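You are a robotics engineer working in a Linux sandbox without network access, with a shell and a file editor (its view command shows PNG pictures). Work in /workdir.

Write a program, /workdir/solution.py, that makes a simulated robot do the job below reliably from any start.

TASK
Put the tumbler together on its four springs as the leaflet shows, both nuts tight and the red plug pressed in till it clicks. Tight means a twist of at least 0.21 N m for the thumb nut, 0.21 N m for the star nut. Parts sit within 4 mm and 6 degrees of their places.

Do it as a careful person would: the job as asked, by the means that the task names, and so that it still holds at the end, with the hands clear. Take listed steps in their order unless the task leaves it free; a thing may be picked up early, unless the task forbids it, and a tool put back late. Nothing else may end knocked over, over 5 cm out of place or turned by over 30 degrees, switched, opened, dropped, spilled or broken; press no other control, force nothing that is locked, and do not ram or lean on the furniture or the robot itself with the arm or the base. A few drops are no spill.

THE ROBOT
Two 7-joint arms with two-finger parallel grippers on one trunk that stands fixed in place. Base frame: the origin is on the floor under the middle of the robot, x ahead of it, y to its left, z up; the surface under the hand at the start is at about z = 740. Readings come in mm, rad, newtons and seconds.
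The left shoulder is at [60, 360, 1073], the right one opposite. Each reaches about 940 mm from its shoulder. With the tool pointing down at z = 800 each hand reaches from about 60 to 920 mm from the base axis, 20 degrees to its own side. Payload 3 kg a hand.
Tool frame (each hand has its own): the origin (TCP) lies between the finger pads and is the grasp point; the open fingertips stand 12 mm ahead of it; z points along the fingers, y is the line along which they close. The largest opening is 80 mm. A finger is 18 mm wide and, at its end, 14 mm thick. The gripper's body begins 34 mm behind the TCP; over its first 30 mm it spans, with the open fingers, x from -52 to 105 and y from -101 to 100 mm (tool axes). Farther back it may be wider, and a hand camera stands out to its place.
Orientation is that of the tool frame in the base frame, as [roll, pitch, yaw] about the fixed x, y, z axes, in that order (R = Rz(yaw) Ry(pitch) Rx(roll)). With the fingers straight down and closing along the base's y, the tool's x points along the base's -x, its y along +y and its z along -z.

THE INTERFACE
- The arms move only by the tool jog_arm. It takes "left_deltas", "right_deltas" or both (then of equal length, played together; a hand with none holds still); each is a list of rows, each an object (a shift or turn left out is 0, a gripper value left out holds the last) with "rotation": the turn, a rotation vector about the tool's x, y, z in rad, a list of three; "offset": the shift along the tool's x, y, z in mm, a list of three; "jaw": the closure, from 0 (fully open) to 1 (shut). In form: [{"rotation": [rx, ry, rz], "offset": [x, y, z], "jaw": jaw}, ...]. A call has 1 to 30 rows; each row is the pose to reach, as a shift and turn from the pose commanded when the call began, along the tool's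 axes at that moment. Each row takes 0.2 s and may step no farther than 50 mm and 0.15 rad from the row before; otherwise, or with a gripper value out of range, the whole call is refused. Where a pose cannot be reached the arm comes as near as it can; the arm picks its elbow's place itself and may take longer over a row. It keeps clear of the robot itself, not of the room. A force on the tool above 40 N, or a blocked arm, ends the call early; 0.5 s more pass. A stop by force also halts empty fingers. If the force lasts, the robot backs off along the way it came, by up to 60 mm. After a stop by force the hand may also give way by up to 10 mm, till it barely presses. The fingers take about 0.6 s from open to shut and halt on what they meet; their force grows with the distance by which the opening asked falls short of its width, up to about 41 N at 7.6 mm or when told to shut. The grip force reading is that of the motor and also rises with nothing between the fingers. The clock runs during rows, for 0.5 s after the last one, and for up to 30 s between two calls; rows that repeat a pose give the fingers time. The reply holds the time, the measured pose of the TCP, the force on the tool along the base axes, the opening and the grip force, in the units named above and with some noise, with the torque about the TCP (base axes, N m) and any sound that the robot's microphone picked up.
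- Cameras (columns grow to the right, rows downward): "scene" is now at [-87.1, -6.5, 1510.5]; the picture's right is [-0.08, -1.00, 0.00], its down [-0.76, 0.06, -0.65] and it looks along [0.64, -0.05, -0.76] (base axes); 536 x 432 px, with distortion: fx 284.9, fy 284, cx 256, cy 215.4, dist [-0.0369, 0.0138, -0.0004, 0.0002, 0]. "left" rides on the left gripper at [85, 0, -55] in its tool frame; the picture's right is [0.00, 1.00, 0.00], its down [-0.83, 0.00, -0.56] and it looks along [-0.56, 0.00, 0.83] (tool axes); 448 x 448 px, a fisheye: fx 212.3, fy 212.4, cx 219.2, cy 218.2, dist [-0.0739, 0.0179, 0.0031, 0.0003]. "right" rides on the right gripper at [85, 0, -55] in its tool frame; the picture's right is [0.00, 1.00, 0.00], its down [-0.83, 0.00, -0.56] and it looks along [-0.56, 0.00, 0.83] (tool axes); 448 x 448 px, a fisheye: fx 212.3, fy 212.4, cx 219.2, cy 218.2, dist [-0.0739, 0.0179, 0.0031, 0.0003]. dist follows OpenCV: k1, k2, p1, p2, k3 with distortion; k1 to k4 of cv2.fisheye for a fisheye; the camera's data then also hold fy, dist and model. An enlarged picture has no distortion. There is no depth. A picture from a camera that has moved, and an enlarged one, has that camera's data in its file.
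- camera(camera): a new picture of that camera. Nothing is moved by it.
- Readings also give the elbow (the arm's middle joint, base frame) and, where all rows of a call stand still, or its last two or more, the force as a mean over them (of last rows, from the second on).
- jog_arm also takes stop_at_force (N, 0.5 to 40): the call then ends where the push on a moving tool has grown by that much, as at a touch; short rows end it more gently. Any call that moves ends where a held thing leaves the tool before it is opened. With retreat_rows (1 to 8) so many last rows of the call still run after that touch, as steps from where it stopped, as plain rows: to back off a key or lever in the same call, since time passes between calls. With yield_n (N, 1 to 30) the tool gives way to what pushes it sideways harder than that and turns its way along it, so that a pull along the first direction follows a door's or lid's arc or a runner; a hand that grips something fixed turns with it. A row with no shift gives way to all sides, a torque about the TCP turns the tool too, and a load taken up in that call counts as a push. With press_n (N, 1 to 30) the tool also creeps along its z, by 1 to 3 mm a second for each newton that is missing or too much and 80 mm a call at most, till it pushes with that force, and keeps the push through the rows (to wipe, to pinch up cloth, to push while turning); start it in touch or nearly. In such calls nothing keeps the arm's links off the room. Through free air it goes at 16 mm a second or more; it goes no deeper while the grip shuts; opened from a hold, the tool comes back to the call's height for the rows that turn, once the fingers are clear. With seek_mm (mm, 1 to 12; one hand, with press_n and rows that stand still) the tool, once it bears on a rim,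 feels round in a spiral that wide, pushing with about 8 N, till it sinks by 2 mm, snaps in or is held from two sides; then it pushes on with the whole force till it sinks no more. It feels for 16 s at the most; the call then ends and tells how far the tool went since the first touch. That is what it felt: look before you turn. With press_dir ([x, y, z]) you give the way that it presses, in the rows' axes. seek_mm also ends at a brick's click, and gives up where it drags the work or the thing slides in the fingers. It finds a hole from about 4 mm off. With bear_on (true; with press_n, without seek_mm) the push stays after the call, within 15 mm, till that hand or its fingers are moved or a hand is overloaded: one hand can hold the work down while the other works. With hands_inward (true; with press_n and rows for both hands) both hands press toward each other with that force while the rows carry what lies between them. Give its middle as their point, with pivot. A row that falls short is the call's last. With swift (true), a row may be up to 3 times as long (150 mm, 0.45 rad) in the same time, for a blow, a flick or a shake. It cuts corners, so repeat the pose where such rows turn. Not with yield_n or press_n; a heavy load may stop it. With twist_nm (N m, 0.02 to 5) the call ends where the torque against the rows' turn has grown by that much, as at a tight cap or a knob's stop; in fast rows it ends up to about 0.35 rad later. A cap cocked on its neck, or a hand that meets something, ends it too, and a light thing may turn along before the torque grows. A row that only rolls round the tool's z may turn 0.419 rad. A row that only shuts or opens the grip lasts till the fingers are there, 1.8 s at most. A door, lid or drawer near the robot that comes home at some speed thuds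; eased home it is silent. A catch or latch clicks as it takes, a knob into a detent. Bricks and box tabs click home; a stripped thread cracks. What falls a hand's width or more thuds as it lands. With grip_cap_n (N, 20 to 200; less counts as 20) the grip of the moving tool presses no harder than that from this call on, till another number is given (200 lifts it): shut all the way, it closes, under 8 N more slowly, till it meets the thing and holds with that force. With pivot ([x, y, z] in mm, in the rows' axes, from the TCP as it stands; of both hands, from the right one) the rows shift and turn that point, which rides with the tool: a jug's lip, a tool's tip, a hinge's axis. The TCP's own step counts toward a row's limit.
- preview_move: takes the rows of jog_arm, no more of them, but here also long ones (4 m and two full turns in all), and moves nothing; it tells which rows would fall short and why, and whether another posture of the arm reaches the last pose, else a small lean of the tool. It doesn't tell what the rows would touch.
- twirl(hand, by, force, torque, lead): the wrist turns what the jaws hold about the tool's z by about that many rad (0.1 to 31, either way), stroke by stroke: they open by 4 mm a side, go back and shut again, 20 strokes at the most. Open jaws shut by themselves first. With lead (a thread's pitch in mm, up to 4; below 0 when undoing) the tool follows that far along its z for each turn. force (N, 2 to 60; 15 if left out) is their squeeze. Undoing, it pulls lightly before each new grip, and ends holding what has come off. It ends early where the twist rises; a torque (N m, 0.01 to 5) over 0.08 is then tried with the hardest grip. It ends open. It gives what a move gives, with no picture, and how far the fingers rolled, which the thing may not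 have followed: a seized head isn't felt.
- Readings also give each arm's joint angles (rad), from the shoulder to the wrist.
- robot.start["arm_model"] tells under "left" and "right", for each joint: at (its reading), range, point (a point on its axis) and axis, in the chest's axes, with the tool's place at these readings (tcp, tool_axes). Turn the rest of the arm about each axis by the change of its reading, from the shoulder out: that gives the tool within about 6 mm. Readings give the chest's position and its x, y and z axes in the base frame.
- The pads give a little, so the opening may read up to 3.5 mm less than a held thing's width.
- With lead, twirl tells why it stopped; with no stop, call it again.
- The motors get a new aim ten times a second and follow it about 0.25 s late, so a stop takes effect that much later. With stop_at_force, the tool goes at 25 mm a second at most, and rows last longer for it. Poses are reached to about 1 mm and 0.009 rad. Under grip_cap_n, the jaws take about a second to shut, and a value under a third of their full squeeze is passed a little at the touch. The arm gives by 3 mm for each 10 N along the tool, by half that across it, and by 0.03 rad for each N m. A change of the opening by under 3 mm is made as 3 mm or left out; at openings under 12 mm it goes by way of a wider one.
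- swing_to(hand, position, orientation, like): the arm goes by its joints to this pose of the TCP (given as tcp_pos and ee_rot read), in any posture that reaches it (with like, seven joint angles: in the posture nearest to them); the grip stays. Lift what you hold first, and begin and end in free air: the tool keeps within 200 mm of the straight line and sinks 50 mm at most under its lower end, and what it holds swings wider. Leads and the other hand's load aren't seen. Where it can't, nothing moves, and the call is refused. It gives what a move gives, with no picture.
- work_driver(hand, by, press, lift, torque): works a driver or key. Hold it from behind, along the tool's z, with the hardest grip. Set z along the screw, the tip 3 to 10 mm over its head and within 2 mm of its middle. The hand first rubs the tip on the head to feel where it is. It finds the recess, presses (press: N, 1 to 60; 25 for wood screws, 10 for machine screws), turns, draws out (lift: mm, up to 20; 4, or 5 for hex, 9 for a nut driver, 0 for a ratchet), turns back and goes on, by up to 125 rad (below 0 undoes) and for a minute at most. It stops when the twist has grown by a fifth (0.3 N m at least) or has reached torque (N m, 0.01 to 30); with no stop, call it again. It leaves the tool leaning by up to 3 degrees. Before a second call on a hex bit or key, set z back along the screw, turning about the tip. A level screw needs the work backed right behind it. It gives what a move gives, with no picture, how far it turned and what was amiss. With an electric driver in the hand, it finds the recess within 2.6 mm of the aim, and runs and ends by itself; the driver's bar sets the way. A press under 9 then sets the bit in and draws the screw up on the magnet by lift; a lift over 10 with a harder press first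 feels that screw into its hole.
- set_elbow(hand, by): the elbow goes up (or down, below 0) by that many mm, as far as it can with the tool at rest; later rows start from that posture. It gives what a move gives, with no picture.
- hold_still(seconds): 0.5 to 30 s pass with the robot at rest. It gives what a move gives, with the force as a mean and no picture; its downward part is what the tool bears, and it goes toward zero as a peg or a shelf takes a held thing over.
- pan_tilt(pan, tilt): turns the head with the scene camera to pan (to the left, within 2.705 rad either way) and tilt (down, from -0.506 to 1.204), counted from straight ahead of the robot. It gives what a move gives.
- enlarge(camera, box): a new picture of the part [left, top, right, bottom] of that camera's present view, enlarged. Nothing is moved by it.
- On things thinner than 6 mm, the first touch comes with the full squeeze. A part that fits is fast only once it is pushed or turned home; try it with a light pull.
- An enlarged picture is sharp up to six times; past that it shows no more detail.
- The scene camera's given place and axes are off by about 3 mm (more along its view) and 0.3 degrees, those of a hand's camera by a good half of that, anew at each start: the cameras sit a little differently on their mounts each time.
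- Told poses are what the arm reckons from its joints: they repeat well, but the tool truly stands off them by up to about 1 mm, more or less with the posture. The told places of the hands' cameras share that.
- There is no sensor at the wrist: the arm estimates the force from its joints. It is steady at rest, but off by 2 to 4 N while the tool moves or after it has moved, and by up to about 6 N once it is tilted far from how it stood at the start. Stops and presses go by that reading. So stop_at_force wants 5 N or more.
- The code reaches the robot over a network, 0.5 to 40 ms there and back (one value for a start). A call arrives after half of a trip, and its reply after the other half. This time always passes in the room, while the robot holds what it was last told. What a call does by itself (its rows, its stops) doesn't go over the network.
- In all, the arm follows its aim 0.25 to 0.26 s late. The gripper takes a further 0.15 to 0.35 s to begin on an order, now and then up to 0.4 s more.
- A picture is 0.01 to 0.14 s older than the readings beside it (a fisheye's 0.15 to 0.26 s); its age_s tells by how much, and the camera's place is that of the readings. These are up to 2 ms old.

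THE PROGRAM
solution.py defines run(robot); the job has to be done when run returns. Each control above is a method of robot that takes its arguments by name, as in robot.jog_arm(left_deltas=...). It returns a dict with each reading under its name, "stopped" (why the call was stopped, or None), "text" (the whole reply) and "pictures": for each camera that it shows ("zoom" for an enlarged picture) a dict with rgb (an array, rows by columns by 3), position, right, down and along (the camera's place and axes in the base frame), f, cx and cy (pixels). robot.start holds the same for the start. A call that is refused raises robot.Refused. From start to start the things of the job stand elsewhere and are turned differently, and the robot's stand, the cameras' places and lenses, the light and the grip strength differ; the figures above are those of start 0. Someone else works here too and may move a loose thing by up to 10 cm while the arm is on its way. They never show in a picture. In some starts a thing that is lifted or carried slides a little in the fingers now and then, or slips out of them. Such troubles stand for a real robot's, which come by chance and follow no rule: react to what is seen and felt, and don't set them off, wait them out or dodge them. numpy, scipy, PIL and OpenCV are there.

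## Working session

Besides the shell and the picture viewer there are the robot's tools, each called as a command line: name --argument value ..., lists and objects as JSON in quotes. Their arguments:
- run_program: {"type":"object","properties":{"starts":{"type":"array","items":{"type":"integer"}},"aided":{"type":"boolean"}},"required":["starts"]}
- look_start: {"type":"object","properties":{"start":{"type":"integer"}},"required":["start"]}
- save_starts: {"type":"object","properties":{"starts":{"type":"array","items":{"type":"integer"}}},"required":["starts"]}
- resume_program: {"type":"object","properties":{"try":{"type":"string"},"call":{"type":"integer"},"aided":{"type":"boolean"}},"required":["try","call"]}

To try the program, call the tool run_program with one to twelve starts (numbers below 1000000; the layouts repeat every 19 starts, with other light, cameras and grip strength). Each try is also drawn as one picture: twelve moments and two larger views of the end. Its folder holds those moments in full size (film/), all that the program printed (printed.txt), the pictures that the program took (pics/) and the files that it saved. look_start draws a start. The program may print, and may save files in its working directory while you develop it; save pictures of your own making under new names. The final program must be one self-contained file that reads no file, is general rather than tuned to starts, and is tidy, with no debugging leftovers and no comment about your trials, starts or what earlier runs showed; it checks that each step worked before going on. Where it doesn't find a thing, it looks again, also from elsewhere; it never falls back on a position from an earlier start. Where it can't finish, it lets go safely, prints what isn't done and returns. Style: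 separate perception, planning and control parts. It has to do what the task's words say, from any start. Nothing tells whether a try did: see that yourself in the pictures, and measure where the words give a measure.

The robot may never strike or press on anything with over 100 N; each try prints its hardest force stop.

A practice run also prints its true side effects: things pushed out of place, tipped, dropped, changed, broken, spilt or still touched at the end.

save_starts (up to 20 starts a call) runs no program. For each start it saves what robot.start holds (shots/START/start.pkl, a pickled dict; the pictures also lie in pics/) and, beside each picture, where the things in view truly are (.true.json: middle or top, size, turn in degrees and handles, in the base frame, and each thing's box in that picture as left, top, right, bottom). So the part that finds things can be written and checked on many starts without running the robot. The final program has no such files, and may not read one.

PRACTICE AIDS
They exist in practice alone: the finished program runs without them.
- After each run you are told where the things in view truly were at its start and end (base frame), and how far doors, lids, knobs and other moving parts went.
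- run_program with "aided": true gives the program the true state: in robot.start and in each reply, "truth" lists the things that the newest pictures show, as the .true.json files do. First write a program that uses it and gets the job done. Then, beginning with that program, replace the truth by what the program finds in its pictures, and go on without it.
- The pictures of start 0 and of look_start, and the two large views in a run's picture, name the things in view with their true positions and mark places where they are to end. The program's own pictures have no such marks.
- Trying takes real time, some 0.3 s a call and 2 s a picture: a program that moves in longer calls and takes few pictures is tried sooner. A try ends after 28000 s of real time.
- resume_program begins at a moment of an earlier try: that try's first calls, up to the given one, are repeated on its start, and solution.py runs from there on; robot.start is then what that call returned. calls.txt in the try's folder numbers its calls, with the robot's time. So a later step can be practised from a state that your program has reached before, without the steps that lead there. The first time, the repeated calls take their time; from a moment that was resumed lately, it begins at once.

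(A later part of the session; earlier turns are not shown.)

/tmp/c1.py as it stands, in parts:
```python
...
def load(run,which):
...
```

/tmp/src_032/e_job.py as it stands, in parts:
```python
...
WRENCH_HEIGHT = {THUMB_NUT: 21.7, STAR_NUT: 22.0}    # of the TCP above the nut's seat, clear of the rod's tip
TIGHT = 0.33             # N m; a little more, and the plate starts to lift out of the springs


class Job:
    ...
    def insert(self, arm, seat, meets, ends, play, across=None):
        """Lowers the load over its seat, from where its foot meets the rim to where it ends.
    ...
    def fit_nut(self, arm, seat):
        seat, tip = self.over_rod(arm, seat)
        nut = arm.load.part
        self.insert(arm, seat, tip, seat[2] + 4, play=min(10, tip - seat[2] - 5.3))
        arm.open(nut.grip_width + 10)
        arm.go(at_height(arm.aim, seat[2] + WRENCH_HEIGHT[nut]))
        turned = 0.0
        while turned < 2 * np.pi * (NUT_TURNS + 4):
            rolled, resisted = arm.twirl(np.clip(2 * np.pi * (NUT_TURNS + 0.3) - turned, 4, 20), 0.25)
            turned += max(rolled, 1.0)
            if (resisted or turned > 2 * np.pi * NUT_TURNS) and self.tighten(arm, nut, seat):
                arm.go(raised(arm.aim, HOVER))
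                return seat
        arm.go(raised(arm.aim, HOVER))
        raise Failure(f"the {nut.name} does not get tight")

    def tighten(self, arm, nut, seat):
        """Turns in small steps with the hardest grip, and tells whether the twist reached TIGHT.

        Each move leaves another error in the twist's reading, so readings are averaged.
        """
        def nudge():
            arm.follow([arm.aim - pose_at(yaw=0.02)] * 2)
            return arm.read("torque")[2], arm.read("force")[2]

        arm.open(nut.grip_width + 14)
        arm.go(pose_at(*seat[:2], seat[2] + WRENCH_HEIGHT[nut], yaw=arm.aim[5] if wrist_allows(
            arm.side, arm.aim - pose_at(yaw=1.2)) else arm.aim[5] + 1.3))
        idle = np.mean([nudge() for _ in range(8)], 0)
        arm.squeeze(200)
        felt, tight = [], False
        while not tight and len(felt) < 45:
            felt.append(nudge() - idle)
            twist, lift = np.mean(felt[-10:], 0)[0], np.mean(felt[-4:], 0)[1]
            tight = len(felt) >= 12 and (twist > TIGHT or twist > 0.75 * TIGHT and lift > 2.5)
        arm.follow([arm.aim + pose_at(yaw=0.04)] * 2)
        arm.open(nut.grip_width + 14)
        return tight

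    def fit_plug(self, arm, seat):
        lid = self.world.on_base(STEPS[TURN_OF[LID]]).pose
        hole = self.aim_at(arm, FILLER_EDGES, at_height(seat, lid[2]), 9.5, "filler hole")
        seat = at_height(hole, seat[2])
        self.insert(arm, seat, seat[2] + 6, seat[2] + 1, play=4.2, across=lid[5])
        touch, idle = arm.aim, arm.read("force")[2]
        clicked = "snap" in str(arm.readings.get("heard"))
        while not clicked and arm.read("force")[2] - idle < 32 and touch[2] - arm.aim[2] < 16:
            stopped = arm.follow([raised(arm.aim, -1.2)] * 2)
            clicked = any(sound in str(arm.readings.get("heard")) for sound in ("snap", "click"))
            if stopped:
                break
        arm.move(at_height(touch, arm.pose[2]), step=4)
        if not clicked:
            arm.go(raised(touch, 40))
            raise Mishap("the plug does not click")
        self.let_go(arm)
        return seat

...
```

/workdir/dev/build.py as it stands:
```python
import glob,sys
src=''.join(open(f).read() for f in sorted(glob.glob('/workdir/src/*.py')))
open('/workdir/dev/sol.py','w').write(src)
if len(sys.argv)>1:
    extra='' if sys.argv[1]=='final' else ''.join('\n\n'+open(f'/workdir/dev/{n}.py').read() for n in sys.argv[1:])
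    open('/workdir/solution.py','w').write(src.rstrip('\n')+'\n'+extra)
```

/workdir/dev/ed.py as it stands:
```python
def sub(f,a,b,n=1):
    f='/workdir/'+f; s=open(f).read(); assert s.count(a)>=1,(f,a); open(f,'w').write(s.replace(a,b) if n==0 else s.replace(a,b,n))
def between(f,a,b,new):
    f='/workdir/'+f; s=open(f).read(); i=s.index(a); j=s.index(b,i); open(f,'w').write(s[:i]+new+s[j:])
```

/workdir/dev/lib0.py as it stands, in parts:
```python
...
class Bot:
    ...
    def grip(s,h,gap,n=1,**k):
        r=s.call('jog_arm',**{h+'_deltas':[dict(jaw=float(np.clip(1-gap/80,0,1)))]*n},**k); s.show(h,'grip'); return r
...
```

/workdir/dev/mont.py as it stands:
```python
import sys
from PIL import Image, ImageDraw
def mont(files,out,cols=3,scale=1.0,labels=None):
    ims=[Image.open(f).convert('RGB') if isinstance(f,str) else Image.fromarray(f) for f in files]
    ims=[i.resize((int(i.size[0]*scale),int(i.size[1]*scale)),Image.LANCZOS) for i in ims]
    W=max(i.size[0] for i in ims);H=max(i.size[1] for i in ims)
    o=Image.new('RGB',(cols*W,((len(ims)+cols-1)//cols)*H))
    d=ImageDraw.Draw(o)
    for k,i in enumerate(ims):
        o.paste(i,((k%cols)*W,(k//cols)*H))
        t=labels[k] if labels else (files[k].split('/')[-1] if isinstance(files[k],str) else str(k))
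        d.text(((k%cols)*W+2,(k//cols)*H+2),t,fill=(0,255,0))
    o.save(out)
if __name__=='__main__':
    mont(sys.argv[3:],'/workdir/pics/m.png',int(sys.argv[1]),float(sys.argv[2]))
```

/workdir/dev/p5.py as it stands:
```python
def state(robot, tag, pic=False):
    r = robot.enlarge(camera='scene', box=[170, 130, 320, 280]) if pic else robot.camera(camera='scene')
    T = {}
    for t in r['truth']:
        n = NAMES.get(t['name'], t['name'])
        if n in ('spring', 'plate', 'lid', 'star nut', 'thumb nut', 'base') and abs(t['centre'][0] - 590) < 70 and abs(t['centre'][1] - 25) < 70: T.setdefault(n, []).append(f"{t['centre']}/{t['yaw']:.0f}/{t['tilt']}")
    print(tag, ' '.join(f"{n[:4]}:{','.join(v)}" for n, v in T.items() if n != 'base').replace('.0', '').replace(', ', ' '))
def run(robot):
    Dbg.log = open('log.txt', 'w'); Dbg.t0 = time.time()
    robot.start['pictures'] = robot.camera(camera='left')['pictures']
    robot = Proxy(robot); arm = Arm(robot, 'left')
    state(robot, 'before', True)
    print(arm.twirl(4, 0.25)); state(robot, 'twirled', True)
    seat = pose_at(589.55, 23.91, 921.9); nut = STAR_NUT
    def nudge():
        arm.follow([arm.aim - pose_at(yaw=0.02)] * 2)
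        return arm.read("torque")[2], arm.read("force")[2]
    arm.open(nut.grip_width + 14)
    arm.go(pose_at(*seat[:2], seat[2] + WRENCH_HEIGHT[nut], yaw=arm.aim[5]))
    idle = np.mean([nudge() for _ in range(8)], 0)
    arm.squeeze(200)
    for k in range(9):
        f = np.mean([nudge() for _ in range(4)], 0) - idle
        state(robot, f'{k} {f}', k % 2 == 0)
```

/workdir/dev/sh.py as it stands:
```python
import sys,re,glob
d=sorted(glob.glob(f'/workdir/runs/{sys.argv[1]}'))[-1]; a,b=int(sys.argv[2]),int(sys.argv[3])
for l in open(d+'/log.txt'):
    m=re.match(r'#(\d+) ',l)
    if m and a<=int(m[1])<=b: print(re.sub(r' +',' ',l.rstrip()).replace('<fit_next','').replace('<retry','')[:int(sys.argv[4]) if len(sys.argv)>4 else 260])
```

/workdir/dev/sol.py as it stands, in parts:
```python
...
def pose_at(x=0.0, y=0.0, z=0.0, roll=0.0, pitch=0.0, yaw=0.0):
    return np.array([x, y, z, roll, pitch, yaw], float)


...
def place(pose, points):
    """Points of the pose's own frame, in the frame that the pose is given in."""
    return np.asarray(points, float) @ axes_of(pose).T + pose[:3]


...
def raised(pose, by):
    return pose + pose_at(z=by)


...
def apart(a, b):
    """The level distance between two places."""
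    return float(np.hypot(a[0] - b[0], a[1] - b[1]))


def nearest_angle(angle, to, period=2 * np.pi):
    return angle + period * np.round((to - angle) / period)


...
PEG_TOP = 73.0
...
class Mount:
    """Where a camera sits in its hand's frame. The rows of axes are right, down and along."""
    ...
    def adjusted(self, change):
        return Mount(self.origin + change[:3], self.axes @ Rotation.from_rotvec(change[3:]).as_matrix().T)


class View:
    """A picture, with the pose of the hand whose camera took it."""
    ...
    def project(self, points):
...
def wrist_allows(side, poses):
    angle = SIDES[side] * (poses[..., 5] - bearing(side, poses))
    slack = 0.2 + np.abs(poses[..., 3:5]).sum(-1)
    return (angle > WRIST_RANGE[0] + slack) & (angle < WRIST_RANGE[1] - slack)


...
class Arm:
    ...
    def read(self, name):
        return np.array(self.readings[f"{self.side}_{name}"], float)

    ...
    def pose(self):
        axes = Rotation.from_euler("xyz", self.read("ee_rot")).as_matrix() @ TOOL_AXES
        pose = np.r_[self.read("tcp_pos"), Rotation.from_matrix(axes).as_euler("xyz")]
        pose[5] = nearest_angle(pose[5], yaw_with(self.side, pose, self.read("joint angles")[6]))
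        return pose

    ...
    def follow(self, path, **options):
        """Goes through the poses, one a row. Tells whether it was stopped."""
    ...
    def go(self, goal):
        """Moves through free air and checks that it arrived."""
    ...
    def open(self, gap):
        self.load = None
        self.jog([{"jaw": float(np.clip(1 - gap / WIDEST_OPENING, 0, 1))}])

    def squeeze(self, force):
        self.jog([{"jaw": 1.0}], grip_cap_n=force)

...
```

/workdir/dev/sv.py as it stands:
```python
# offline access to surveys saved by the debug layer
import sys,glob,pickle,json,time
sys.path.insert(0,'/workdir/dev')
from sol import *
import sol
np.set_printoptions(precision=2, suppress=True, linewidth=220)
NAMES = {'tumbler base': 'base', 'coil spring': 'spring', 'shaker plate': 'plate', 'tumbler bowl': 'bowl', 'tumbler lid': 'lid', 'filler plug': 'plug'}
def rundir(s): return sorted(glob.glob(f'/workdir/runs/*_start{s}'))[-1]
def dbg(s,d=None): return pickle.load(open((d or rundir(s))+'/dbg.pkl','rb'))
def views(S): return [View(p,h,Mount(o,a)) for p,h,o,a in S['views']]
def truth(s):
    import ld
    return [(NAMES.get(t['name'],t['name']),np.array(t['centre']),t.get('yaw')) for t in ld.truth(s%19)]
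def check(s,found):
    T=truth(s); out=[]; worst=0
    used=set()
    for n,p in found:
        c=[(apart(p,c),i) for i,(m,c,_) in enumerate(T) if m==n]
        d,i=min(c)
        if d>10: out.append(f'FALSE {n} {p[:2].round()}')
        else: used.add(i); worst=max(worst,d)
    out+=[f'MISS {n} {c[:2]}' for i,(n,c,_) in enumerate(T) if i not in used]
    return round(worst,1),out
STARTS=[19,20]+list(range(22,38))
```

```bash
cd /workdir; python -c "
from PIL import Image
for n in ('07_1104s','08_1410s','09_1825s'):
    print(Image.open(f'runs/032_start46/film/{n}.png').size)
"; python dev/mont.py 3 0.8 runs/032_start46/film/0[789]*.png; python dev/sh.py 033_start46 0 24 200 | cut -c1-200; sed -n 690,700p runs/032_start46/calls.txt
```

```text
(640, 400)
(640, 400)
(640, 400)
#2 . twirl<run<<module> l t=1410 [589.8, 24.2, 941.4] [-3.14 -0.01 0.6 ] q [ 0.08 0.43 0.53 -1.79] F [0.1, -0.2, -0.1] Tz 0.06 gap 48.4 fingers rolled: 1.885 | strokes: 3 | stopped: the twist at the w
#4 . open<run<<module> l t=1411 [589.8, 24.2, 941.4] [-3.14 -0.01 0.6 ] q [ 0.08 0.43 0.53 -1.79] F [0.0, -0.2, 0.0] Tz 0.06 gap 45.2
#5 . run<<module><_run_code l t=1412 [589.8, 24.4, 944.1] [ 3.13 -0.01 0.6 ] q [ 0.07 0.43 0.54 -1.79] F [0.4, -0.9, -0.7] Tz 0.0 gap 45.2
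#6 . nudge<run<<module> l t=1412 [589.9, 24.3, 944.2] [ 3.13 -0.01 0.58] q [ 0.07 0.43 0.54 -1.81] F [0.4, -2.2, 0.2] Tz -0.08 gap 45.2
#7 . nudge<run<<module> l t=1413 [589.9, 24.3, 944.3] [ 3.13 -0.01 0.56] q [ 0.07 0.43 0.54 -1.83] F [0.3, -1.7, -0.6] Tz -0.12 gap 45.2
#8 . nudge<run<<module> l t=1414 [589.9, 24.3, 944.2] [ 3.13 -0.01 0.54] q [ 0.06 0.43 0.55 -1.84] F [0.3, -1.4, 0.6] Tz -0.14 gap 45.2
#9 . nudge<run<<module> l t=1415 [589.9, 24.3, 944.2] [ 3.13 -0.01 0.53] q [ 0.06 0.43 0.55 -1.86] F [-0.1, -1.6, 0.3] Tz -0.19 gap 45.2
#10 . nudge<run<<module> l t=1416 [589.9, 24.3, 944.2] [ 3.13 -0.01 0.5 ] q [ 0.06 0.43 0.55 -1.89] F [-0.3, -1.1, 0.4] Tz -0.17 gap 45.2
#11 . nudge<run<<module> l t=1417 [590.1, 24.4, 944.4] [ 3.13 -0.01 0.48] q [ 0.06 0.43 0.56 -1.9 ] F [0.5, -0.8, 1.2] Tz -0.25 gap 45.2
#12 . nudge<run<<module> l t=1418 [590.1, 24.4, 944.4] [ 3.13 -0.01 0.46] q [ 0.05 0.43 0.56 -1.92] F [0.3, -1.2, 0.8] Tz -0.17 gap 45.2
#13 . nudge<run<<module> l t=1419 [590.0, 24.2, 944.4] [ 3.13 -0.01 0.44] q [ 0.05 0.43 0.56 -1.94] F [0.9, -2.1, 0.5] Tz -0.16 gap 45.2
#14 . squeeze<run<<module> l t=1420 [590.0, 24.4, 944.4] [ 3.13 -0.01 0.44] q [ 0.05 0.43 0.56 -1.94] F [0.9, -1.7, 0.7] Tz -0.16 gap 30.4
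#15 . nudge<run<<module> l t=1421 [590.0, 24.2, 944.4] [ 3.13 -0.01 0.42] q [ 0.05 0.43 0.56 -1.96] F [1.2, -1.9, 0.2] Tz -0.11 gap 30.4
#16 . nudge<run<<module> l t=1422 [590.6, 24.3, 944.4] [ 3.13 -0.01 0.4 ] q [ 0.04 0.43 0.57 -1.98] F [1.2, -1.2, 0.1] Tz -0.1 gap 30.4
#17 . nudge<run<<module> l t=1423 [590.8, 24.4, 944.5] [ 3.13 -0.01 0.39] q [ 0.04 0.43 0.57 -1.99] F [1.5, -0.7, 0.1] Tz -0.05 gap 30.4
#18 . nudge<run<<module> l t=1424 [590.9, 24.4, 944.5] [ 3.13 -0.01 0.37] q [ 0.04 0.43 0.57 -2.01] F [0.5, -0.7, 0.5] Tz 0.04 gap 30.4
#20 . nudge<run<<module> l t=1424 [590.1, 24.5, 944.7] [ 3.13 -0.02 0.35] q [ 0.03 0.43 0.58 -2.03] F [0.7, -0.3, -0.2] Tz 0.06 gap 30.4
#21 . nudge<run<<module> l t=1425 [590.2, 24.2, 944.7] [ 3.13 -0.02 0.33] q [ 0.04 0.43 0.58 -2.04] F [0.0, -0.9, 3.2] Tz 0.12 gap 30.4
#22 . nudge<run<<module> l t=1426 [590.2, 24.3, 944.8] [ 3.13 -0.02 0.31] q [ 0.03 0.43 0.58 -2.06] F [-0.2, -1.7, 1.8] Tz 0.06 gap 30.4
#23 . nudge<run<<module> l t=1427 [590.3, 24.3, 944.8] [ 3.13 -0.02 0.29] q [ 0.03 0.44 0.58 -2.08] F [0.0, -1.6, 3.3] Tz 0.08 gap 30.4
690 1318.5 s twirl
691 1382.8 s twirl
692 1409.5 s twirl
693 1410.7 s jog_arm
694 1411.4 s jog_arm
695 1412.1 s jog_arm
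696 1413.0 s jog_arm
697 1413.9 s jog_arm
698 1414.8 s jog_arm
699 1415.7 s jog_arm
700 1416.6 s jog_arm
```

View /workdir/pics/m.png

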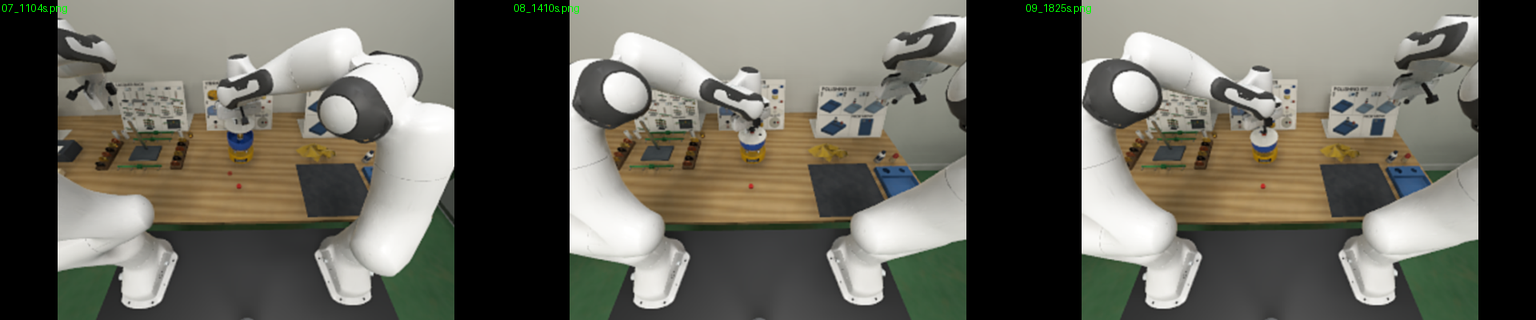

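```bash
cd /workdir; python - <<'E'
s=open('dev/p5.py').read()
i=s.index("    state(robot, 'before'")
s=s[:i]+'''    state(robot, 'before', True)
    def nudge():
        arm.follow([arm.aim - pose_at(yaw=0.02)] * 2)
        return arm.read("torque")[2], arm.read("force")[2]
    for k in range(11):
        f = np.mean([nudge() for _ in range(4)], 0)
        state(robot, f'{k} {f} {arm.pose[2]}', k % 2 == 0)
'''
open('dev/p5.py','w').write(s)
E
python dev/build.py debug p5
```

```text
(no output)
```

resume_program --try "032_start46" --call 704 --aided true

```text
start 46: the program ran to its end; ended at 1462 s after 57 calls; force stops 0; side effects: tumbler knob is still touched; picture: runs/034_start46/film.png
truly, at the start (base frame, mm): tumbler base middle [590.0, 25.0, 776.0], turned -90.0 degrees; coil spring middle [600.0, -210.0, 755.0], turned 87.0 degrees; coil spring middle [395.0, -11.0, 755.0], turned -139.0 degrees; coil spring middle [761.0, 11.0, 755.0], turned -133.0 degrees; coil spring middle [460.0, -11.0, 755.0], turned 38.0 degrees; shaker plate middle [725.0, 200.0, 796.0], turned -90.0 degrees; tumbler bowl middle [566.0, 218.0, 770.0], turned -82.0 degrees; clamp washer middle [706.0, -21.0, 744.0], turned 149.0 degrees; tumbler lid middle [483.0, -184.0, 751.0], turned -96.0 degrees; rubber washer middle [458.0, 83.0, 744.0], turned 57.0 degrees; thumb nut middle [742.0, -155.0, 747.0], turned 66.0 degrees; star nut middle [765.0, 100.0, 749.0], turned 172.0 degrees; filler plug middle [374.0, 33.0, 749.0], turned 1.0 degrees; copper fan pendant middle [505.0, 375.0, 770.0], turned -90.0 degrees; black fan pendant middle [541.0, 375.0, 770.0], turned -90.0 degrees; gold fan pendant middle [577.0, 375.0, 770.0], turned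 -90.0 degrees
truly, at the end (base frame, mm): tumbler base middle [590.0, 25.0, 776.0], turned -90.0 degrees; coil spring middle [568.0, 59.0, 818.0], turned -143.0 degrees; coil spring middle [612.0, -10.0, 818.0], turned -147.0 degrees; coil spring middle [556.0, 3.0, 818.0], turned -144.0 degrees; shaker plate middle [590.0, 24.0, 883.0], turned -121.0 degrees; tumbler bowl middle [591.0, 23.0, 871.0], turned -114.0 degrees; tumbler lid middle [590.0, 23.0, 907.0], turned -120.0 degrees; rubber washer middle [590.0, 23.0, 923.0], turned 29.0 degrees; star nut middle [590.0, 23.0, 936.0], turned 94.0 degrees; filler plug middle [374.0, 33.0, 749.0], turned 1.0 degrees; leaflet middle [900.0, 38.0, 873.0], turned -90.0 degrees; cloth middle [596.0, -417.0, 756.0], its own corners [[549.0, -510.0, 752.0], [600.0, -499.0, 755.0], [592.0, -310.0, 741.0], [530.0, -403.0, 741.0]], 28% lying open; leaflet middle [819.0, -570.0, 873.0], turned -90.0 degrees; gold fan pendant middle [577.0, 375.0, 770.0], turned -90.0 degrees; copper fan pendant middle [613.0, 375.0, 770.0], turned -90.0 degrees; black fan pendant middle [541.0, 375.0, 770.0], turned -90.0 degrees
before spri:[561 55 815]/-136/180,[619 -5 815]/-135/0,[560 -4 815]/-126/0 plat:[590 25 877]/-92/0 lid:[591 24 901]/-92/0 star:[590 25 930]/143/0
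0 [0.21 0.38] 943.9 spri:[561 55 815]/-137/178,[619 -6 815]/-135/2,[559 -4 815]/-127/2 plat:[590 25 878]/-94/0 lid:[591 24 902]/-93/0 star:[590 25 931]/139/0
1 [0.15 2.95] 944.0 spri:[561 55 816]/-137/176,[619 -6 816]/-136/4,[559 -4 815]/-127/3 plat:[590 24 878]/-95/0 lid:[591 24 903]/-94/0 star:[590 24 932]/135/0
2 [0.24 3.6 ] 944.4 spri:[562 56 816]/-138/175,[619 -6 816]/-136/5,[559 -4 816]/-128/5 plat:[590 24 878]/-95/0 lid:[591 24 903]/-94/0 star:[590 24 932]/130/0
3 [0.29 4.72] 945.1 spri:[562 56 816]/-138/173,[618 -6 816]/-136/7,[559 -4 816]/-128/6 plat:[590 24 879]/-96/0 lid:[591 23 903]/-96/0 star:[590 24 932]/126/0
4 [0.29 5.6 ] 946.0 spri:[562 56 817]/-139/169,[618 -7 816]/-137/10,[559 -3 816]/-130/10 plat:[590 24 880]/-98/0 lid:[591 23 904]/-98/0 star:[590 24 933]/121/0
5 [0.19 7.52] 947.2 spri:[563 57 817]/-140/164,[617 -7 817]/-139/15,[558 -2 817]/-131/15 plat:[591 24 881]/-102/0 lid:[591 23 905]/-101/0 star:[590 24 934]/117/0
6 [0.12 8.4 ] 947.8 spri:[564 57 817]/-142/160,[616 -8 817]/-141/20,[558 -1 817]/-131/19 plat:[590 24 882]/-105/0 lid:[591 23 906]/-104/0 star:[590 24 935]/112/0
7 [ 0.28 10.15] 948.3 spri:[565 58 818]/-143/156,[615 -8 818]/-143/24,[557 0 818]/-133/23 plat:[590 24 882]/-109/0 lid:[591 23 907]/-108/0 star:[590 24 936]/107/0
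8 [ 0.28 10.88] 948.8 spri:[566 58 818]/-144/151,[614 -9 818]/-145/29,[557 1 818]/-137/27 plat:[590 24 883]/-113/0 lid:[591 23 907]/-112/0 star:[590 24 936]/103/0
9 [ 0.17 12.05] 949.0 spri:[568 58 818]/-144/146,[613 -10 818]/-147/34,[556 2 818]/-141/31 plat:[591 24 883]/-117/0 lid:[591 23 907]/-116/0 star:[590 24 936]/98/0
10 [ 0.06 13.53] 949.1 spri:[568 59 818]/-143/144,[612 -10 818]/-147/36,[556 3 818]/-144/36 plat:[590 24 883]/-121/0 lid:[590 23 907]/-120/0 star:[590 23 936]/94/0
```

```bash
cd /workdir; cat > /tmp/tn.py <<'E'
import pickle,numpy as np,sys
np.set_printoptions(precision=2,suppress=True,linewidth=250)
R=pickle.load(open('/tmp/ti.pkl','rb'))
free=[A for d,l,A in R if '032_start46' in d and int(l.split()[0][1:])>700 and len(A)>50]
X=np.array([A[:53,13] for A in free]); print(X.shape,'mean',X.mean(),'sd',X.std())
for lag in (1,2,4,8,12,16,24,32): print(lag, round(np.mean(X[:,:-lag]*X[:,lag:])/np.mean(X**2),2),end='; ')
Z=np.array([A[:53,12] for A in free]); print('\nFz',Z.mean(),Z.std())
for lag in (1,2,4,8,12,16,24,32): print(lag, round(np.mean((Z[:,:-lag]-Z.mean())*(Z[:,lag:]-Z.mean()))/Z.var(),2),end='; ')
print('\nz',np.array([A[8:53,2].std() for A in free]))
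I=np.array([A[:8,13] for d,l,A in R]); print('idle',I.mean(),I.mean(1).std())
for d,l,A in R:
    if '032_start46' in d and int(l.split()[0][1:])>700: continue
    t=A[8:,13]; z=A[8:,2]-A[:8,2].mean(); g=A[8:,14]
    if len(t)>21: print(d[-7:],l.split()[4][:2],'T',' '.join(f'{t[k:k+4].mean():.2f}' for k in range(0,len(t),4)),'| z',' '.join(f'{z[k:k+4].mean():.1f}' for k in range(0,len(t),4)),'| gap',' '.join(f'{g[k:k+4].mean():.1f}' for k in range(0,len(t),4)))
S=[A[8:20,13] for d,l,A in R if not('032_start46' in d and int(l.split()[0][1:])>700) and 'thumb' in l]; print('thumb',np.mean(S,0))
S=[A[8:20,13] for d,l,A in R if not('032_start46' in d and int(l.split()[0][1:])>700) and 'star' in l]; print('star',np.mean(S,0))
D=pickle.load(open('/workdir/runs/032_start52/dbg.pkl','rb'))
print([t for t in D['recs'][-1]['truth'] if 'nut' in t['name']])
E
python /tmp/tn.py; python dev/sh.py 033_start46 14 62 200 | awk '{print $(NF-2),$NF}' | tr '\n' ';'
```

```text
(12, 53) mean -0.1485377358490566 sd 0.08456083454843445
1 0.96; 2 0.92; 4 0.88; 8 0.84; 12 0.82; 16 0.81; 24 0.72; 32 0.76; 
Fz 0.23270440251572327 0.6173586315244364
1 0.45; 2 0.25; 4 0.18; 8 0.03; 12 0.14; 16 0.12; 24 0.13; 32 0.13; 
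z [0.15 0.1  0.13 0.09 0.11 0.23 0.06 0.13 0.07 0.13 0.12 0.09]
idle -0.01766509433962265 0.13092379447923191
start48 th T 0.22 0.31 0.28 0.18 0.14 0.21 0.08 0.09 0.23 0.36 0.53 | z 0.3 0.8 0.8 0.8 0.7 0.2 -0.3 -0.2 0.3 1.2 1.8 | gap 28.5 28.7 28.9 28.9 28.9 28.8 28.1 27.0 27.0 27.1 27.4
start48 st T 0.14 0.15 0.19 0.29 0.34 0.32 0.34 0.29 0.39 0.49 | z 0.0 0.0 -0.1 0.0 0.1 0.1 0.3 0.8 1.2 1.3 | gap 31.1 30.6 30.2 30.0 30.0 30.0 30.0 30.1 30.3 30.3
start49 th T 0.39 0.34 0.44 0.44 0.45 0.38 0.21 0.29 0.40 0.50 0.31 0.43 | z 0.6 1.0 1.2 1.3 1.0 0.2 -0.3 -0.4 0.4 1.5 3.0 3.5 | gap 28.6 28.8 28.9 28.9 28.9 28.5 27.7 27.0 27.0 27.2 27.2 27.2
start49 th T 0.31 0.40 0.37 0.40 0.43 0.35 0.22 0.49 0.64 0.54 | z 0.5 0.9 1.1 0.9 0.7 0.1 0.0 0.3 1.3 2.2 | gap 28.6 28.9 28.9 28.9 28.6 27.9 27.3 26.9 27.2 27.2
start50 th T 0.48 0.49 0.39 0.37 0.33 0.25 0.11 0.16 0.23 0.43 0.48 0.39 | z 0.5 1.1 1.2 1.1 1.1 0.7 0.1 -0.1 0.4 1.4 2.4 3.2 | gap 28.2 28.5 28.8 28.8 28.9 28.7 27.7 27.0 27.0 27.0 27.0 27.0
start51 th T 0.05 0.04 -0.01 0.07 0.31 0.40 | z -0.2 -0.1 -0.1 0.0 0.5 0.8 | gap 28.5 28.2 27.2 27.1 27.1 27.1
start51 st T -0.03 0.24 0.24 0.20 0.14 0.11 0.17 0.29 0.32 0.37 | z 0.0 0.5 0.4 0.4 0.3 0.1 0.2 0.5 1.0 1.4 | gap 31.0 31.0 31.0 31.0 30.6 30.3 30.0 30.0 30.0 30.0
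start56 th T 0.05 -0.08 -0.14 -0.15 0.16 0.29 0.26 | z 0.3 0.1 0.1 0.0 0.4 0.7 1.3 | gap 28.7 28.1 27.3 27.0 27.0 27.0 27.2
start56 st T 0.04 0.04 0.10 0.19 0.19 0.45 | z -0.0 -0.1 -0.0 0.1 0.4 0.6 | gap 30.6 30.2 30.0 30.0 30.0 30.0
start42 th T 0.19 0.17 0.10 0.09 0.24 0.36 0.30 | z 0.4 0.5 0.5 0.6 0.6 0.8 0.9 | gap 28.7 28.4 28.1 27.1 26.9 26.9 26.9
start46 th T 0.13 0.05 -0.08 0.05 0.30 0.42 0.40 | z 0.1 0.1 0.0 0.1 0.5 0.9 1.2 | gap 28.7 28.2 27.4 27.2 27.2 27.2 27.6
start46 st T 0.18 0.07 0.15 0.16 0.14 0.05 0.10 0.18 0.16 0.16 0.02 0.04 | z 0.1 0.8 1.1 1.5 2.1 3.1 4.3 4.9 5.3 5.5 5.7 5.7 | gap 30.0 30.0 30.0 30.0 30.0 30.0 30.0 30.0 30.0 30.0 30.0 30.0
start52 th T 0.04 -0.08 -0.14 0.04 0.25 0.30 | z 0.3 0.3 0.3 0.3 0.7 1.3 | gap 28.6 28.1 27.3 26.9 26.9 26.9
start54 th T 0.17 0.06 0.10 0.22 0.47 0.56 | z -1.0 -0.7 -0.3 -0.3 0.3 0.5 | gap 28.6 28.0 27.0 26.9 26.9 27.1
start55 th T 0.30 0.43 0.33 0.22 0.22 0.26 0.18 0.14 0.44 0.48 | z 0.6 0.8 1.0 1.0 0.7 0.5 -0.3 -0.2 0.7 1.5 | gap 28.5 28.8 29.0 29.0 29.0 28.6 27.8 26.9 26.9 27.1
start55 st T 0.31 0.38 0.29 0.27 0.29 0.38 0.45 0.41 | z 0.1 0.1 0.1 -0.0 -0.1 0.1 0.3 0.6 | gap 31.1 31.1 30.8 30.4 30.1 30.1 30.1 30.2
start57 th T 0.34 0.23 0.28 0.20 0.13 0.19 0.06 0.10 0.46 0.40 | z 0.6 1.1 1.1 0.9 0.9 0.4 -0.2 -0.2 0.3 1.1 | gap 28.4 28.7 28.9 29.0 28.8 28.4 27.4 27.0 27.1 27.2
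start57 st T 0.34 0.37 0.23 0.24 0.24 0.25 0.31 0.42 0.44 | z 0.2 0.4 0.5 0.4 0.2 -0.3 -0.3 0.2 0.5 | gap 31.0 31.0 31.0 31.0 30.8 30.2 30.1 30.1 30.1
thumb [0.19 0.25 0.29 0.3  0.28 0.26 0.26 0.26 0.25 0.25 0.22 0.22]
star [0.07 0.12 0.18 0.24 0.28 0.27 0.26 0.28 0.27 0.29 0.3  0.31]
[{'name': 'thumb nut', 'centre': [583.0, -42.0, 886.0], 'size': [30.0, 30.0, 14.0], 'yaw': 149.0, 'tilt': 0, 'foot_top_z': [879.0, 893.0]}, {'name': 'star nut', 'centre': [583.0, -42.0, 930.0], 'size': [32.0, 32.0, 19.0], 'yaw': 134.0, 'tilt': 0, 'foot_top_z': [921.0, 940.0]}]
-0.16 30.4;-0.11 30.4;-0.1 30.4;-0.05 30.4;0.04 30.4;0.06 30.4;0.12 30.4;0.06 30.4;0.08 30.4;0.16 30.4;0.12 30.4;0.16 30.8;0.2 30.8;0.24 30.8;0.27 30.8;0.27 30.8;0.3 30.8;0.25 30.8;0.3 30.8;0.4 30.8;0.35 30.8;0.29 30.8;0.29 30.8;0.32 30.8;0.25 30.8;0.25 30.8;0.25 30.8;0.26 30.8;0.3 30.8;0.26 30.8;0.29 30.8;0.31 30.8;0.34 30.8;0.28 30.8;0.3 30.8;0.26 30.8;0.24 30.8;
```

```bash
cd /workdir; python - <<'E'
s=open('dev/p5.py').read()
i=s.index("    state(robot, 'before'")
s=s[:i]+'''    z0 = arm.pose[2]
    arm.follow([raised(arm.aim, -2.5)] * 3); print(z0, arm.pose[2], arm.read('force'))
    def nudge():
        arm.follow([arm.aim - pose_at(yaw=0.02)] * 2)
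        return arm.read("torque")[2], arm.read("force")[2], arm.gap, arm.pose[2] - z0
    for k in range(12):
        f = np.mean([nudge() for _ in range(4)], 0)
        state(robot, f'{k} {f}')
        if f[3] > 2.5: break
    arm.follow([arm.aim + pose_at(yaw=0.04)] * 2); arm.open(45); state(robot, 'open')
'''
s=s.replace("T.setdefault(n, []).append(f\"{t['centre']}/{t['yaw']:.0f}/{t['tilt']}\")","T.setdefault(n, []).append(f\"{t['centre'][2]}/{t['yaw']:.0f}/{t['tilt']}\")")
open('dev/p5.py','w').write(s)
E
python dev/build.py debug p5
```

```text
(no output)
```

resume_program --try "032_start46" --call 704 --aided true

```text
start 46: the program ran to its end; ended at 1457 s after 50 calls; force stops 0; side effects: none; picture: runs/035_start46/film.png
truly, at the start (base frame, mm): tumbler base middle [590.0, 25.0, 776.0], turned -90.0 degrees; coil spring middle [600.0, -210.0, 755.0], turned 87.0 degrees; coil spring middle [395.0, -11.0, 755.0], turned -139.0 degrees; coil spring middle [761.0, 11.0, 755.0], turned -133.0 degrees; coil spring middle [460.0, -11.0, 755.0], turned 38.0 degrees; shaker plate middle [725.0, 200.0, 796.0], turned -90.0 degrees; tumbler bowl middle [566.0, 218.0, 770.0], turned -82.0 degrees; clamp washer middle [706.0, -21.0, 744.0], turned 149.0 degrees; tumbler lid middle [483.0, -184.0, 751.0], turned -96.0 degrees; rubber washer middle [458.0, 83.0, 744.0], turned 57.0 degrees; thumb nut middle [742.0, -155.0, 747.0], turned 66.0 degrees; star nut middle [765.0, 100.0, 749.0], turned 172.0 degrees; filler plug middle [374.0, 33.0, 749.0], turned 1.0 degrees; copper fan pendant middle [505.0, 375.0, 770.0], turned -90.0 degrees; black fan pendant middle [541.0, 375.0, 770.0], turned -90.0 degrees; gold fan pendant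 middle [577.0, 375.0, 770.0], turned -90.0 degrees
truly, at the end (base frame, mm): tumbler base middle [590.0, 25.0, 776.0], turned -90.0 degrees; coil spring middle [620.0, -5.0, 815.0], turned -134.0 degrees; coil spring middle [561.0, -5.0, 815.0], turned -124.0 degrees; shaker plate middle [590.0, 24.0, 877.0], turned -89.0 degrees; tumbler bowl middle [591.0, 24.0, 865.0], turned -81.0 degrees; tumbler lid middle [591.0, 24.0, 901.0], turned -88.0 degrees; rubber washer middle [591.0, 24.0, 917.0], turned 61.0 degrees; star nut middle [590.0, 24.0, 930.0], turned 121.0 degrees; filler plug middle [374.0, 33.0, 749.0], turned 1.0 degrees; leaflet middle [900.0, 38.0, 873.0], turned -90.0 degrees; leaflet middle [819.0, -570.0, 873.0], turned -90.0 degrees; cloth middle [596.0, -417.0, 756.0], its own corners [[549.0, -510.0, 752.0], [600.0, -499.0, 755.0], [592.0, -310.0, 741.0], [530.0, -403.0, 741.0]], 28% lying open; gold fan pendant middle [577.0, 375.0, 770.0], turned -90.0 degrees; copper fan pendant middle [613.0, 375.0, 770.0], turned -90.0 degrees; black fan pendant middle [541.0, 375.0, 770.0], turned -90.0 degrees; black fan pendant middle [649.0, 375.0, 770.0], turned -90.0 degrees
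943.0 943.0 [-0.6 -0.4  3.9]
0 [ 0.38  4.95 30.    0.08] spri:815/-135/0,815/-126/0 plat:877/-93/0 lid:902/-92/0 star:930/139/0
1 [ 0.29  4.53 30.    0.25] spri:815/-135/1,815/-127/1 plat:877/-93/0 lid:902/-92/0 star:931/135/0
2 [ 0.32  4.05 30.    0.45] spri:815/-135/2,815/-127/1 plat:877/-94/0 lid:902/-93/0 star:931/130/0
3 [ 0.38  5.3  30.    0.68] spri:815/-135/2,815/-127/1 plat:878/-94/0 lid:902/-93/0 star:931/126/0
4 [ 0.43  5.92 30.    0.95] spri:815/-135/3,815/-127/3 plat:878/-94/0 lid:902/-94/0 star:931/122/0
5 [ 0.43  5.75 30.    1.35] spri:816/-136/5,816/-128/5 plat:878/-95/0 lid:903/-95/0 star:932/118/0
6 [ 0.42  7.53 30.2   1.82] spri:816/-136/7,816/-129/7 plat:879/-96/0 lid:903/-96/0 star:932/115/0
7 [ 0.45  8.38 30.4   2.3 ] spri:816/-137/10,816/-129/9 plat:880/-98/0 lid:904/-97/0 star:933/113/0
8 [ 0.4   9.78 30.4   2.75] spri:817/-138/11,817/-130/12 plat:880/-99/0 lid:905/-98/0 star:934/110/0
open spri:815/-134/0,815/-124/0 plat:877/-89/0 lid:901/-88/0 star:930/121/0
```

```bash
cd /workdir; python - <<'E'
import sys; sys.path.insert(0,'dev')
from ed import *
between('src/e_job.py','    def tighten(self, arm, nut, seat):','    def fit_plug','''    def tighten(self, arm, nut, seat):
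        """Presses the nut down and turns it on in small steps with the hardest grip. Tells whether it got tight.

        The twist's reading is too rough for this. But it takes 0.3 N m or more to pry the jaws apart, or to
        lean the springs over so that they lift the hand; turning on from there would throw the plate off.
        """
        arm.open(nut.grip_width + 14)
        arm.go(pose_at(*seat[:2], seat[2] + WRENCH_HEIGHT[nut], yaw=arm.aim[5] if wrist_allows(
            arm.side, arm.aim - pose_at(yaw=WRENCH_STROKE)) else arm.aim[5] + WRENCH_STROKE + 0.1))
        arm.squeeze(200)
        arm.follow([raised(arm.aim, -WRENCH_PRESS)] * 2)
        felt, tight = [], False
        while not tight and len(felt) * NUDGE < WRENCH_STROKE:
            arm.follow([arm.aim - pose_at(yaw=NUDGE)] * 2)
            felt.append((arm.pose[2], arm.gap))
            lift, spread = np.mean(felt[-2:], 0) - np.min(felt, 0)
            tight = lift > 1.3 or spread > 0.75
        arm.follow([arm.aim + pose_at(z=WRENCH_PRESS, yaw=3 * NUDGE)] * 2)
        arm.open(nut.grip_width + 14)
        return tight

''')
sub('src/e_job.py','TIGHT = 0.33             # N m; a little more, and the plate starts to lift out of the springs\n','WRENCH_STROKE, NUDGE = 1.25, 0.025\nWRENCH_PRESS = 2.5       # how far the hand is aimed below the nut that it holds\nTIGHT = 0.25             # N m\n')
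sub('src/e_job.py','4, 20), 0.25)','4, 20), TIGHT)')
E
cat > /tmp/c4.py <<'E'
import sys; sys.path.insert(0,'/workdir/dev')
from sv import *
C=pickle.load(open('/tmp/cal.pkl','rb'))
def solve(c,mode):
    M=Mount(*c['mount']); base=c['base']
    def solved(ch): return M.adjusted(ch[:6]), base+pose_at(*ch[6:8],yaw=ch[8])
    def errors(ch):
        m,p=solved(ch); mis=[np.array([(View(pic,hand,m).project(place(p,[*at,PEG_TOP]))-px)/sc for at,px,sc in s]) for pic,hand,s in c['S'] if s]
        if mode=='old': return np.r_[np.concatenate(mis).ravel()/.2,ch[:3]/3,ch[3:6]/.004]
        a,b,pr=mode
        return np.r_[np.concatenate([x-x.mean(0) for x in mis]).ravel()/a,np.ravel([x.mean(0) for x in mis])/b,ch[:3]/1.8,ch[3:6]/pr]
    r=optimize.least_squares(errors,np.zeros(9),loss='soft_l1',x_scale='jac',f_scale=1 if mode=='old' else 2)
    return solved(r.x),r.x
recs={}
for run,side in C:
    D=dbg(0,'/workdir/runs/'+run); log=open(f'/workdir/runs/{run}/log.txt').read().split('\n')
    last={}; cur=None
    for l in log:
        if '  . ' in l:
            w=l.split(); last[int(w[0][1:])]=w[3]
    R=[]
    for r in D['recs']:
        if r['by'][0]=='inspect' and r['score']>.5 and r['n']>100 and isinstance(getattr(sol,str(r['name']),None),Part):
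            k=max(n for n in last if n<=r['n'])
            if last[k]!=side[0]: continue
            part=getattr(sol,r['name']); T=[t for t in r['truth'] if t['name']==part.name]
            if not T: continue
            t=min(T,key=lambda t:apart(t['centre'],r['pose']))
            if apart(t['centre'],r['pose'])>12 or t['tilt']>5: continue
            pic=dict(r['pic']); pic['rgb']=None; top=raised(r['pose'],part.bulk[0][1])[:3]
            R.append((pic,r['hand'],View(pic,r['hand'],Mount(*r['mount'])).project(top),top,np.array(t['centre'][:2])))
    recs[run,side]=R
for mode in ('old',(.15,.5,.003),(.15,1.,.003),(.15,.5,.0015),(.3,1.,.003),(.15,1.,.0005)):
    E=[];X=[];Y=[];W=[]
    for key,c in C.items():
        (m,p),x=solve(c,mode); X.append(x); e=[]
        for pic,hand,px,top,t in recs[key]:
            v=View(pic,hand,m); q=optimize.least_squares(lambda xy:v.project(np.r_[xy,top[2]])-px,top[:2]).x; e.append(np.linalg.norm(q-t))
        E+=e; W.append(np.mean(e) if e else 0)
        yaw=[t['yaw'] for r in dbg(0,'/workdir/runs/'+key[0])['recs'][:1] for t in r['truth'] if t['name']=='base'][0]
        Y.append(np.degrees(nearest_angle(p[5]-np.radians(yaw),0,np.pi/2)))
    X=np.array(X); print(mode,'n',len(E),'rms',np.sqrt(np.mean(np.square(E))).round(2),'p95',np.percentile(E,95).round(2),'worst',np.sort(W)[-4:],'sd',X[:,:6].std(0)*[1,1,1,1e3,1e3,1e3],'mean z',X[:,2].mean().round(2),'yaw',np.sort(np.abs(Y))[-4:])
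E
time python /tmp/c4.py
```

```text
old n 422 rms 0.93 p95 1.63 worst [1.32 1.34 1.39 1.77] sd [1.47 1.37 1.89 1.97 2.68 6.28] mean z 0.61 yaw [1.17 2.59 3.5  3.55]
(0.15, 0.5, 0.003) n 422 rms 0.95 p95 1.69 worst [1.35 1.35 1.46 1.69] sd [1.48 1.09 1.9  1.59 2.32 0.53] mean z 0.45 yaw [0.8  1.01 3.32 3.5 ]
(0.15, 1.0, 0.003) n 422 rms 0.95 p95 1.73 worst [1.36 1.36 1.51 1.69] sd [1.48 1.08 1.9  1.55 2.25 0.3 ] mean z 0.41 yaw [0.7  1.02 3.26 3.5 ]
(0.15, 0.5, 0.0015) n 422 rms 0.95 p95 1.71 worst [1.35 1.38 1.46 1.71] sd [1.47 1.12 1.91 1.18 1.77 0.15] mean z 0.5 yaw [0.69 1.03 3.24 3.51]
(0.3, 1.0, 0.003) n 422 rms 0.95 p95 1.72 worst [1.34 1.36 1.48 1.69] sd [1.46 1.07 1.89 1.18 1.7  0.28] mean z 0.5 yaw [0.69 1.01 3.26 3.5 ]
(0.15, 1.0, 0.0005) n 422 rms 0.97 p95 1.74 worst [1.37 1.48 1.49 1.74] sd [1.48 1.12 1.92 0.24 0.36 0.01] mean z 0.56 yaw [0.65 1.04 3.22 3.5 ]
real	0m40.278s
user	0m37.760s
sys	0m2.592s
```

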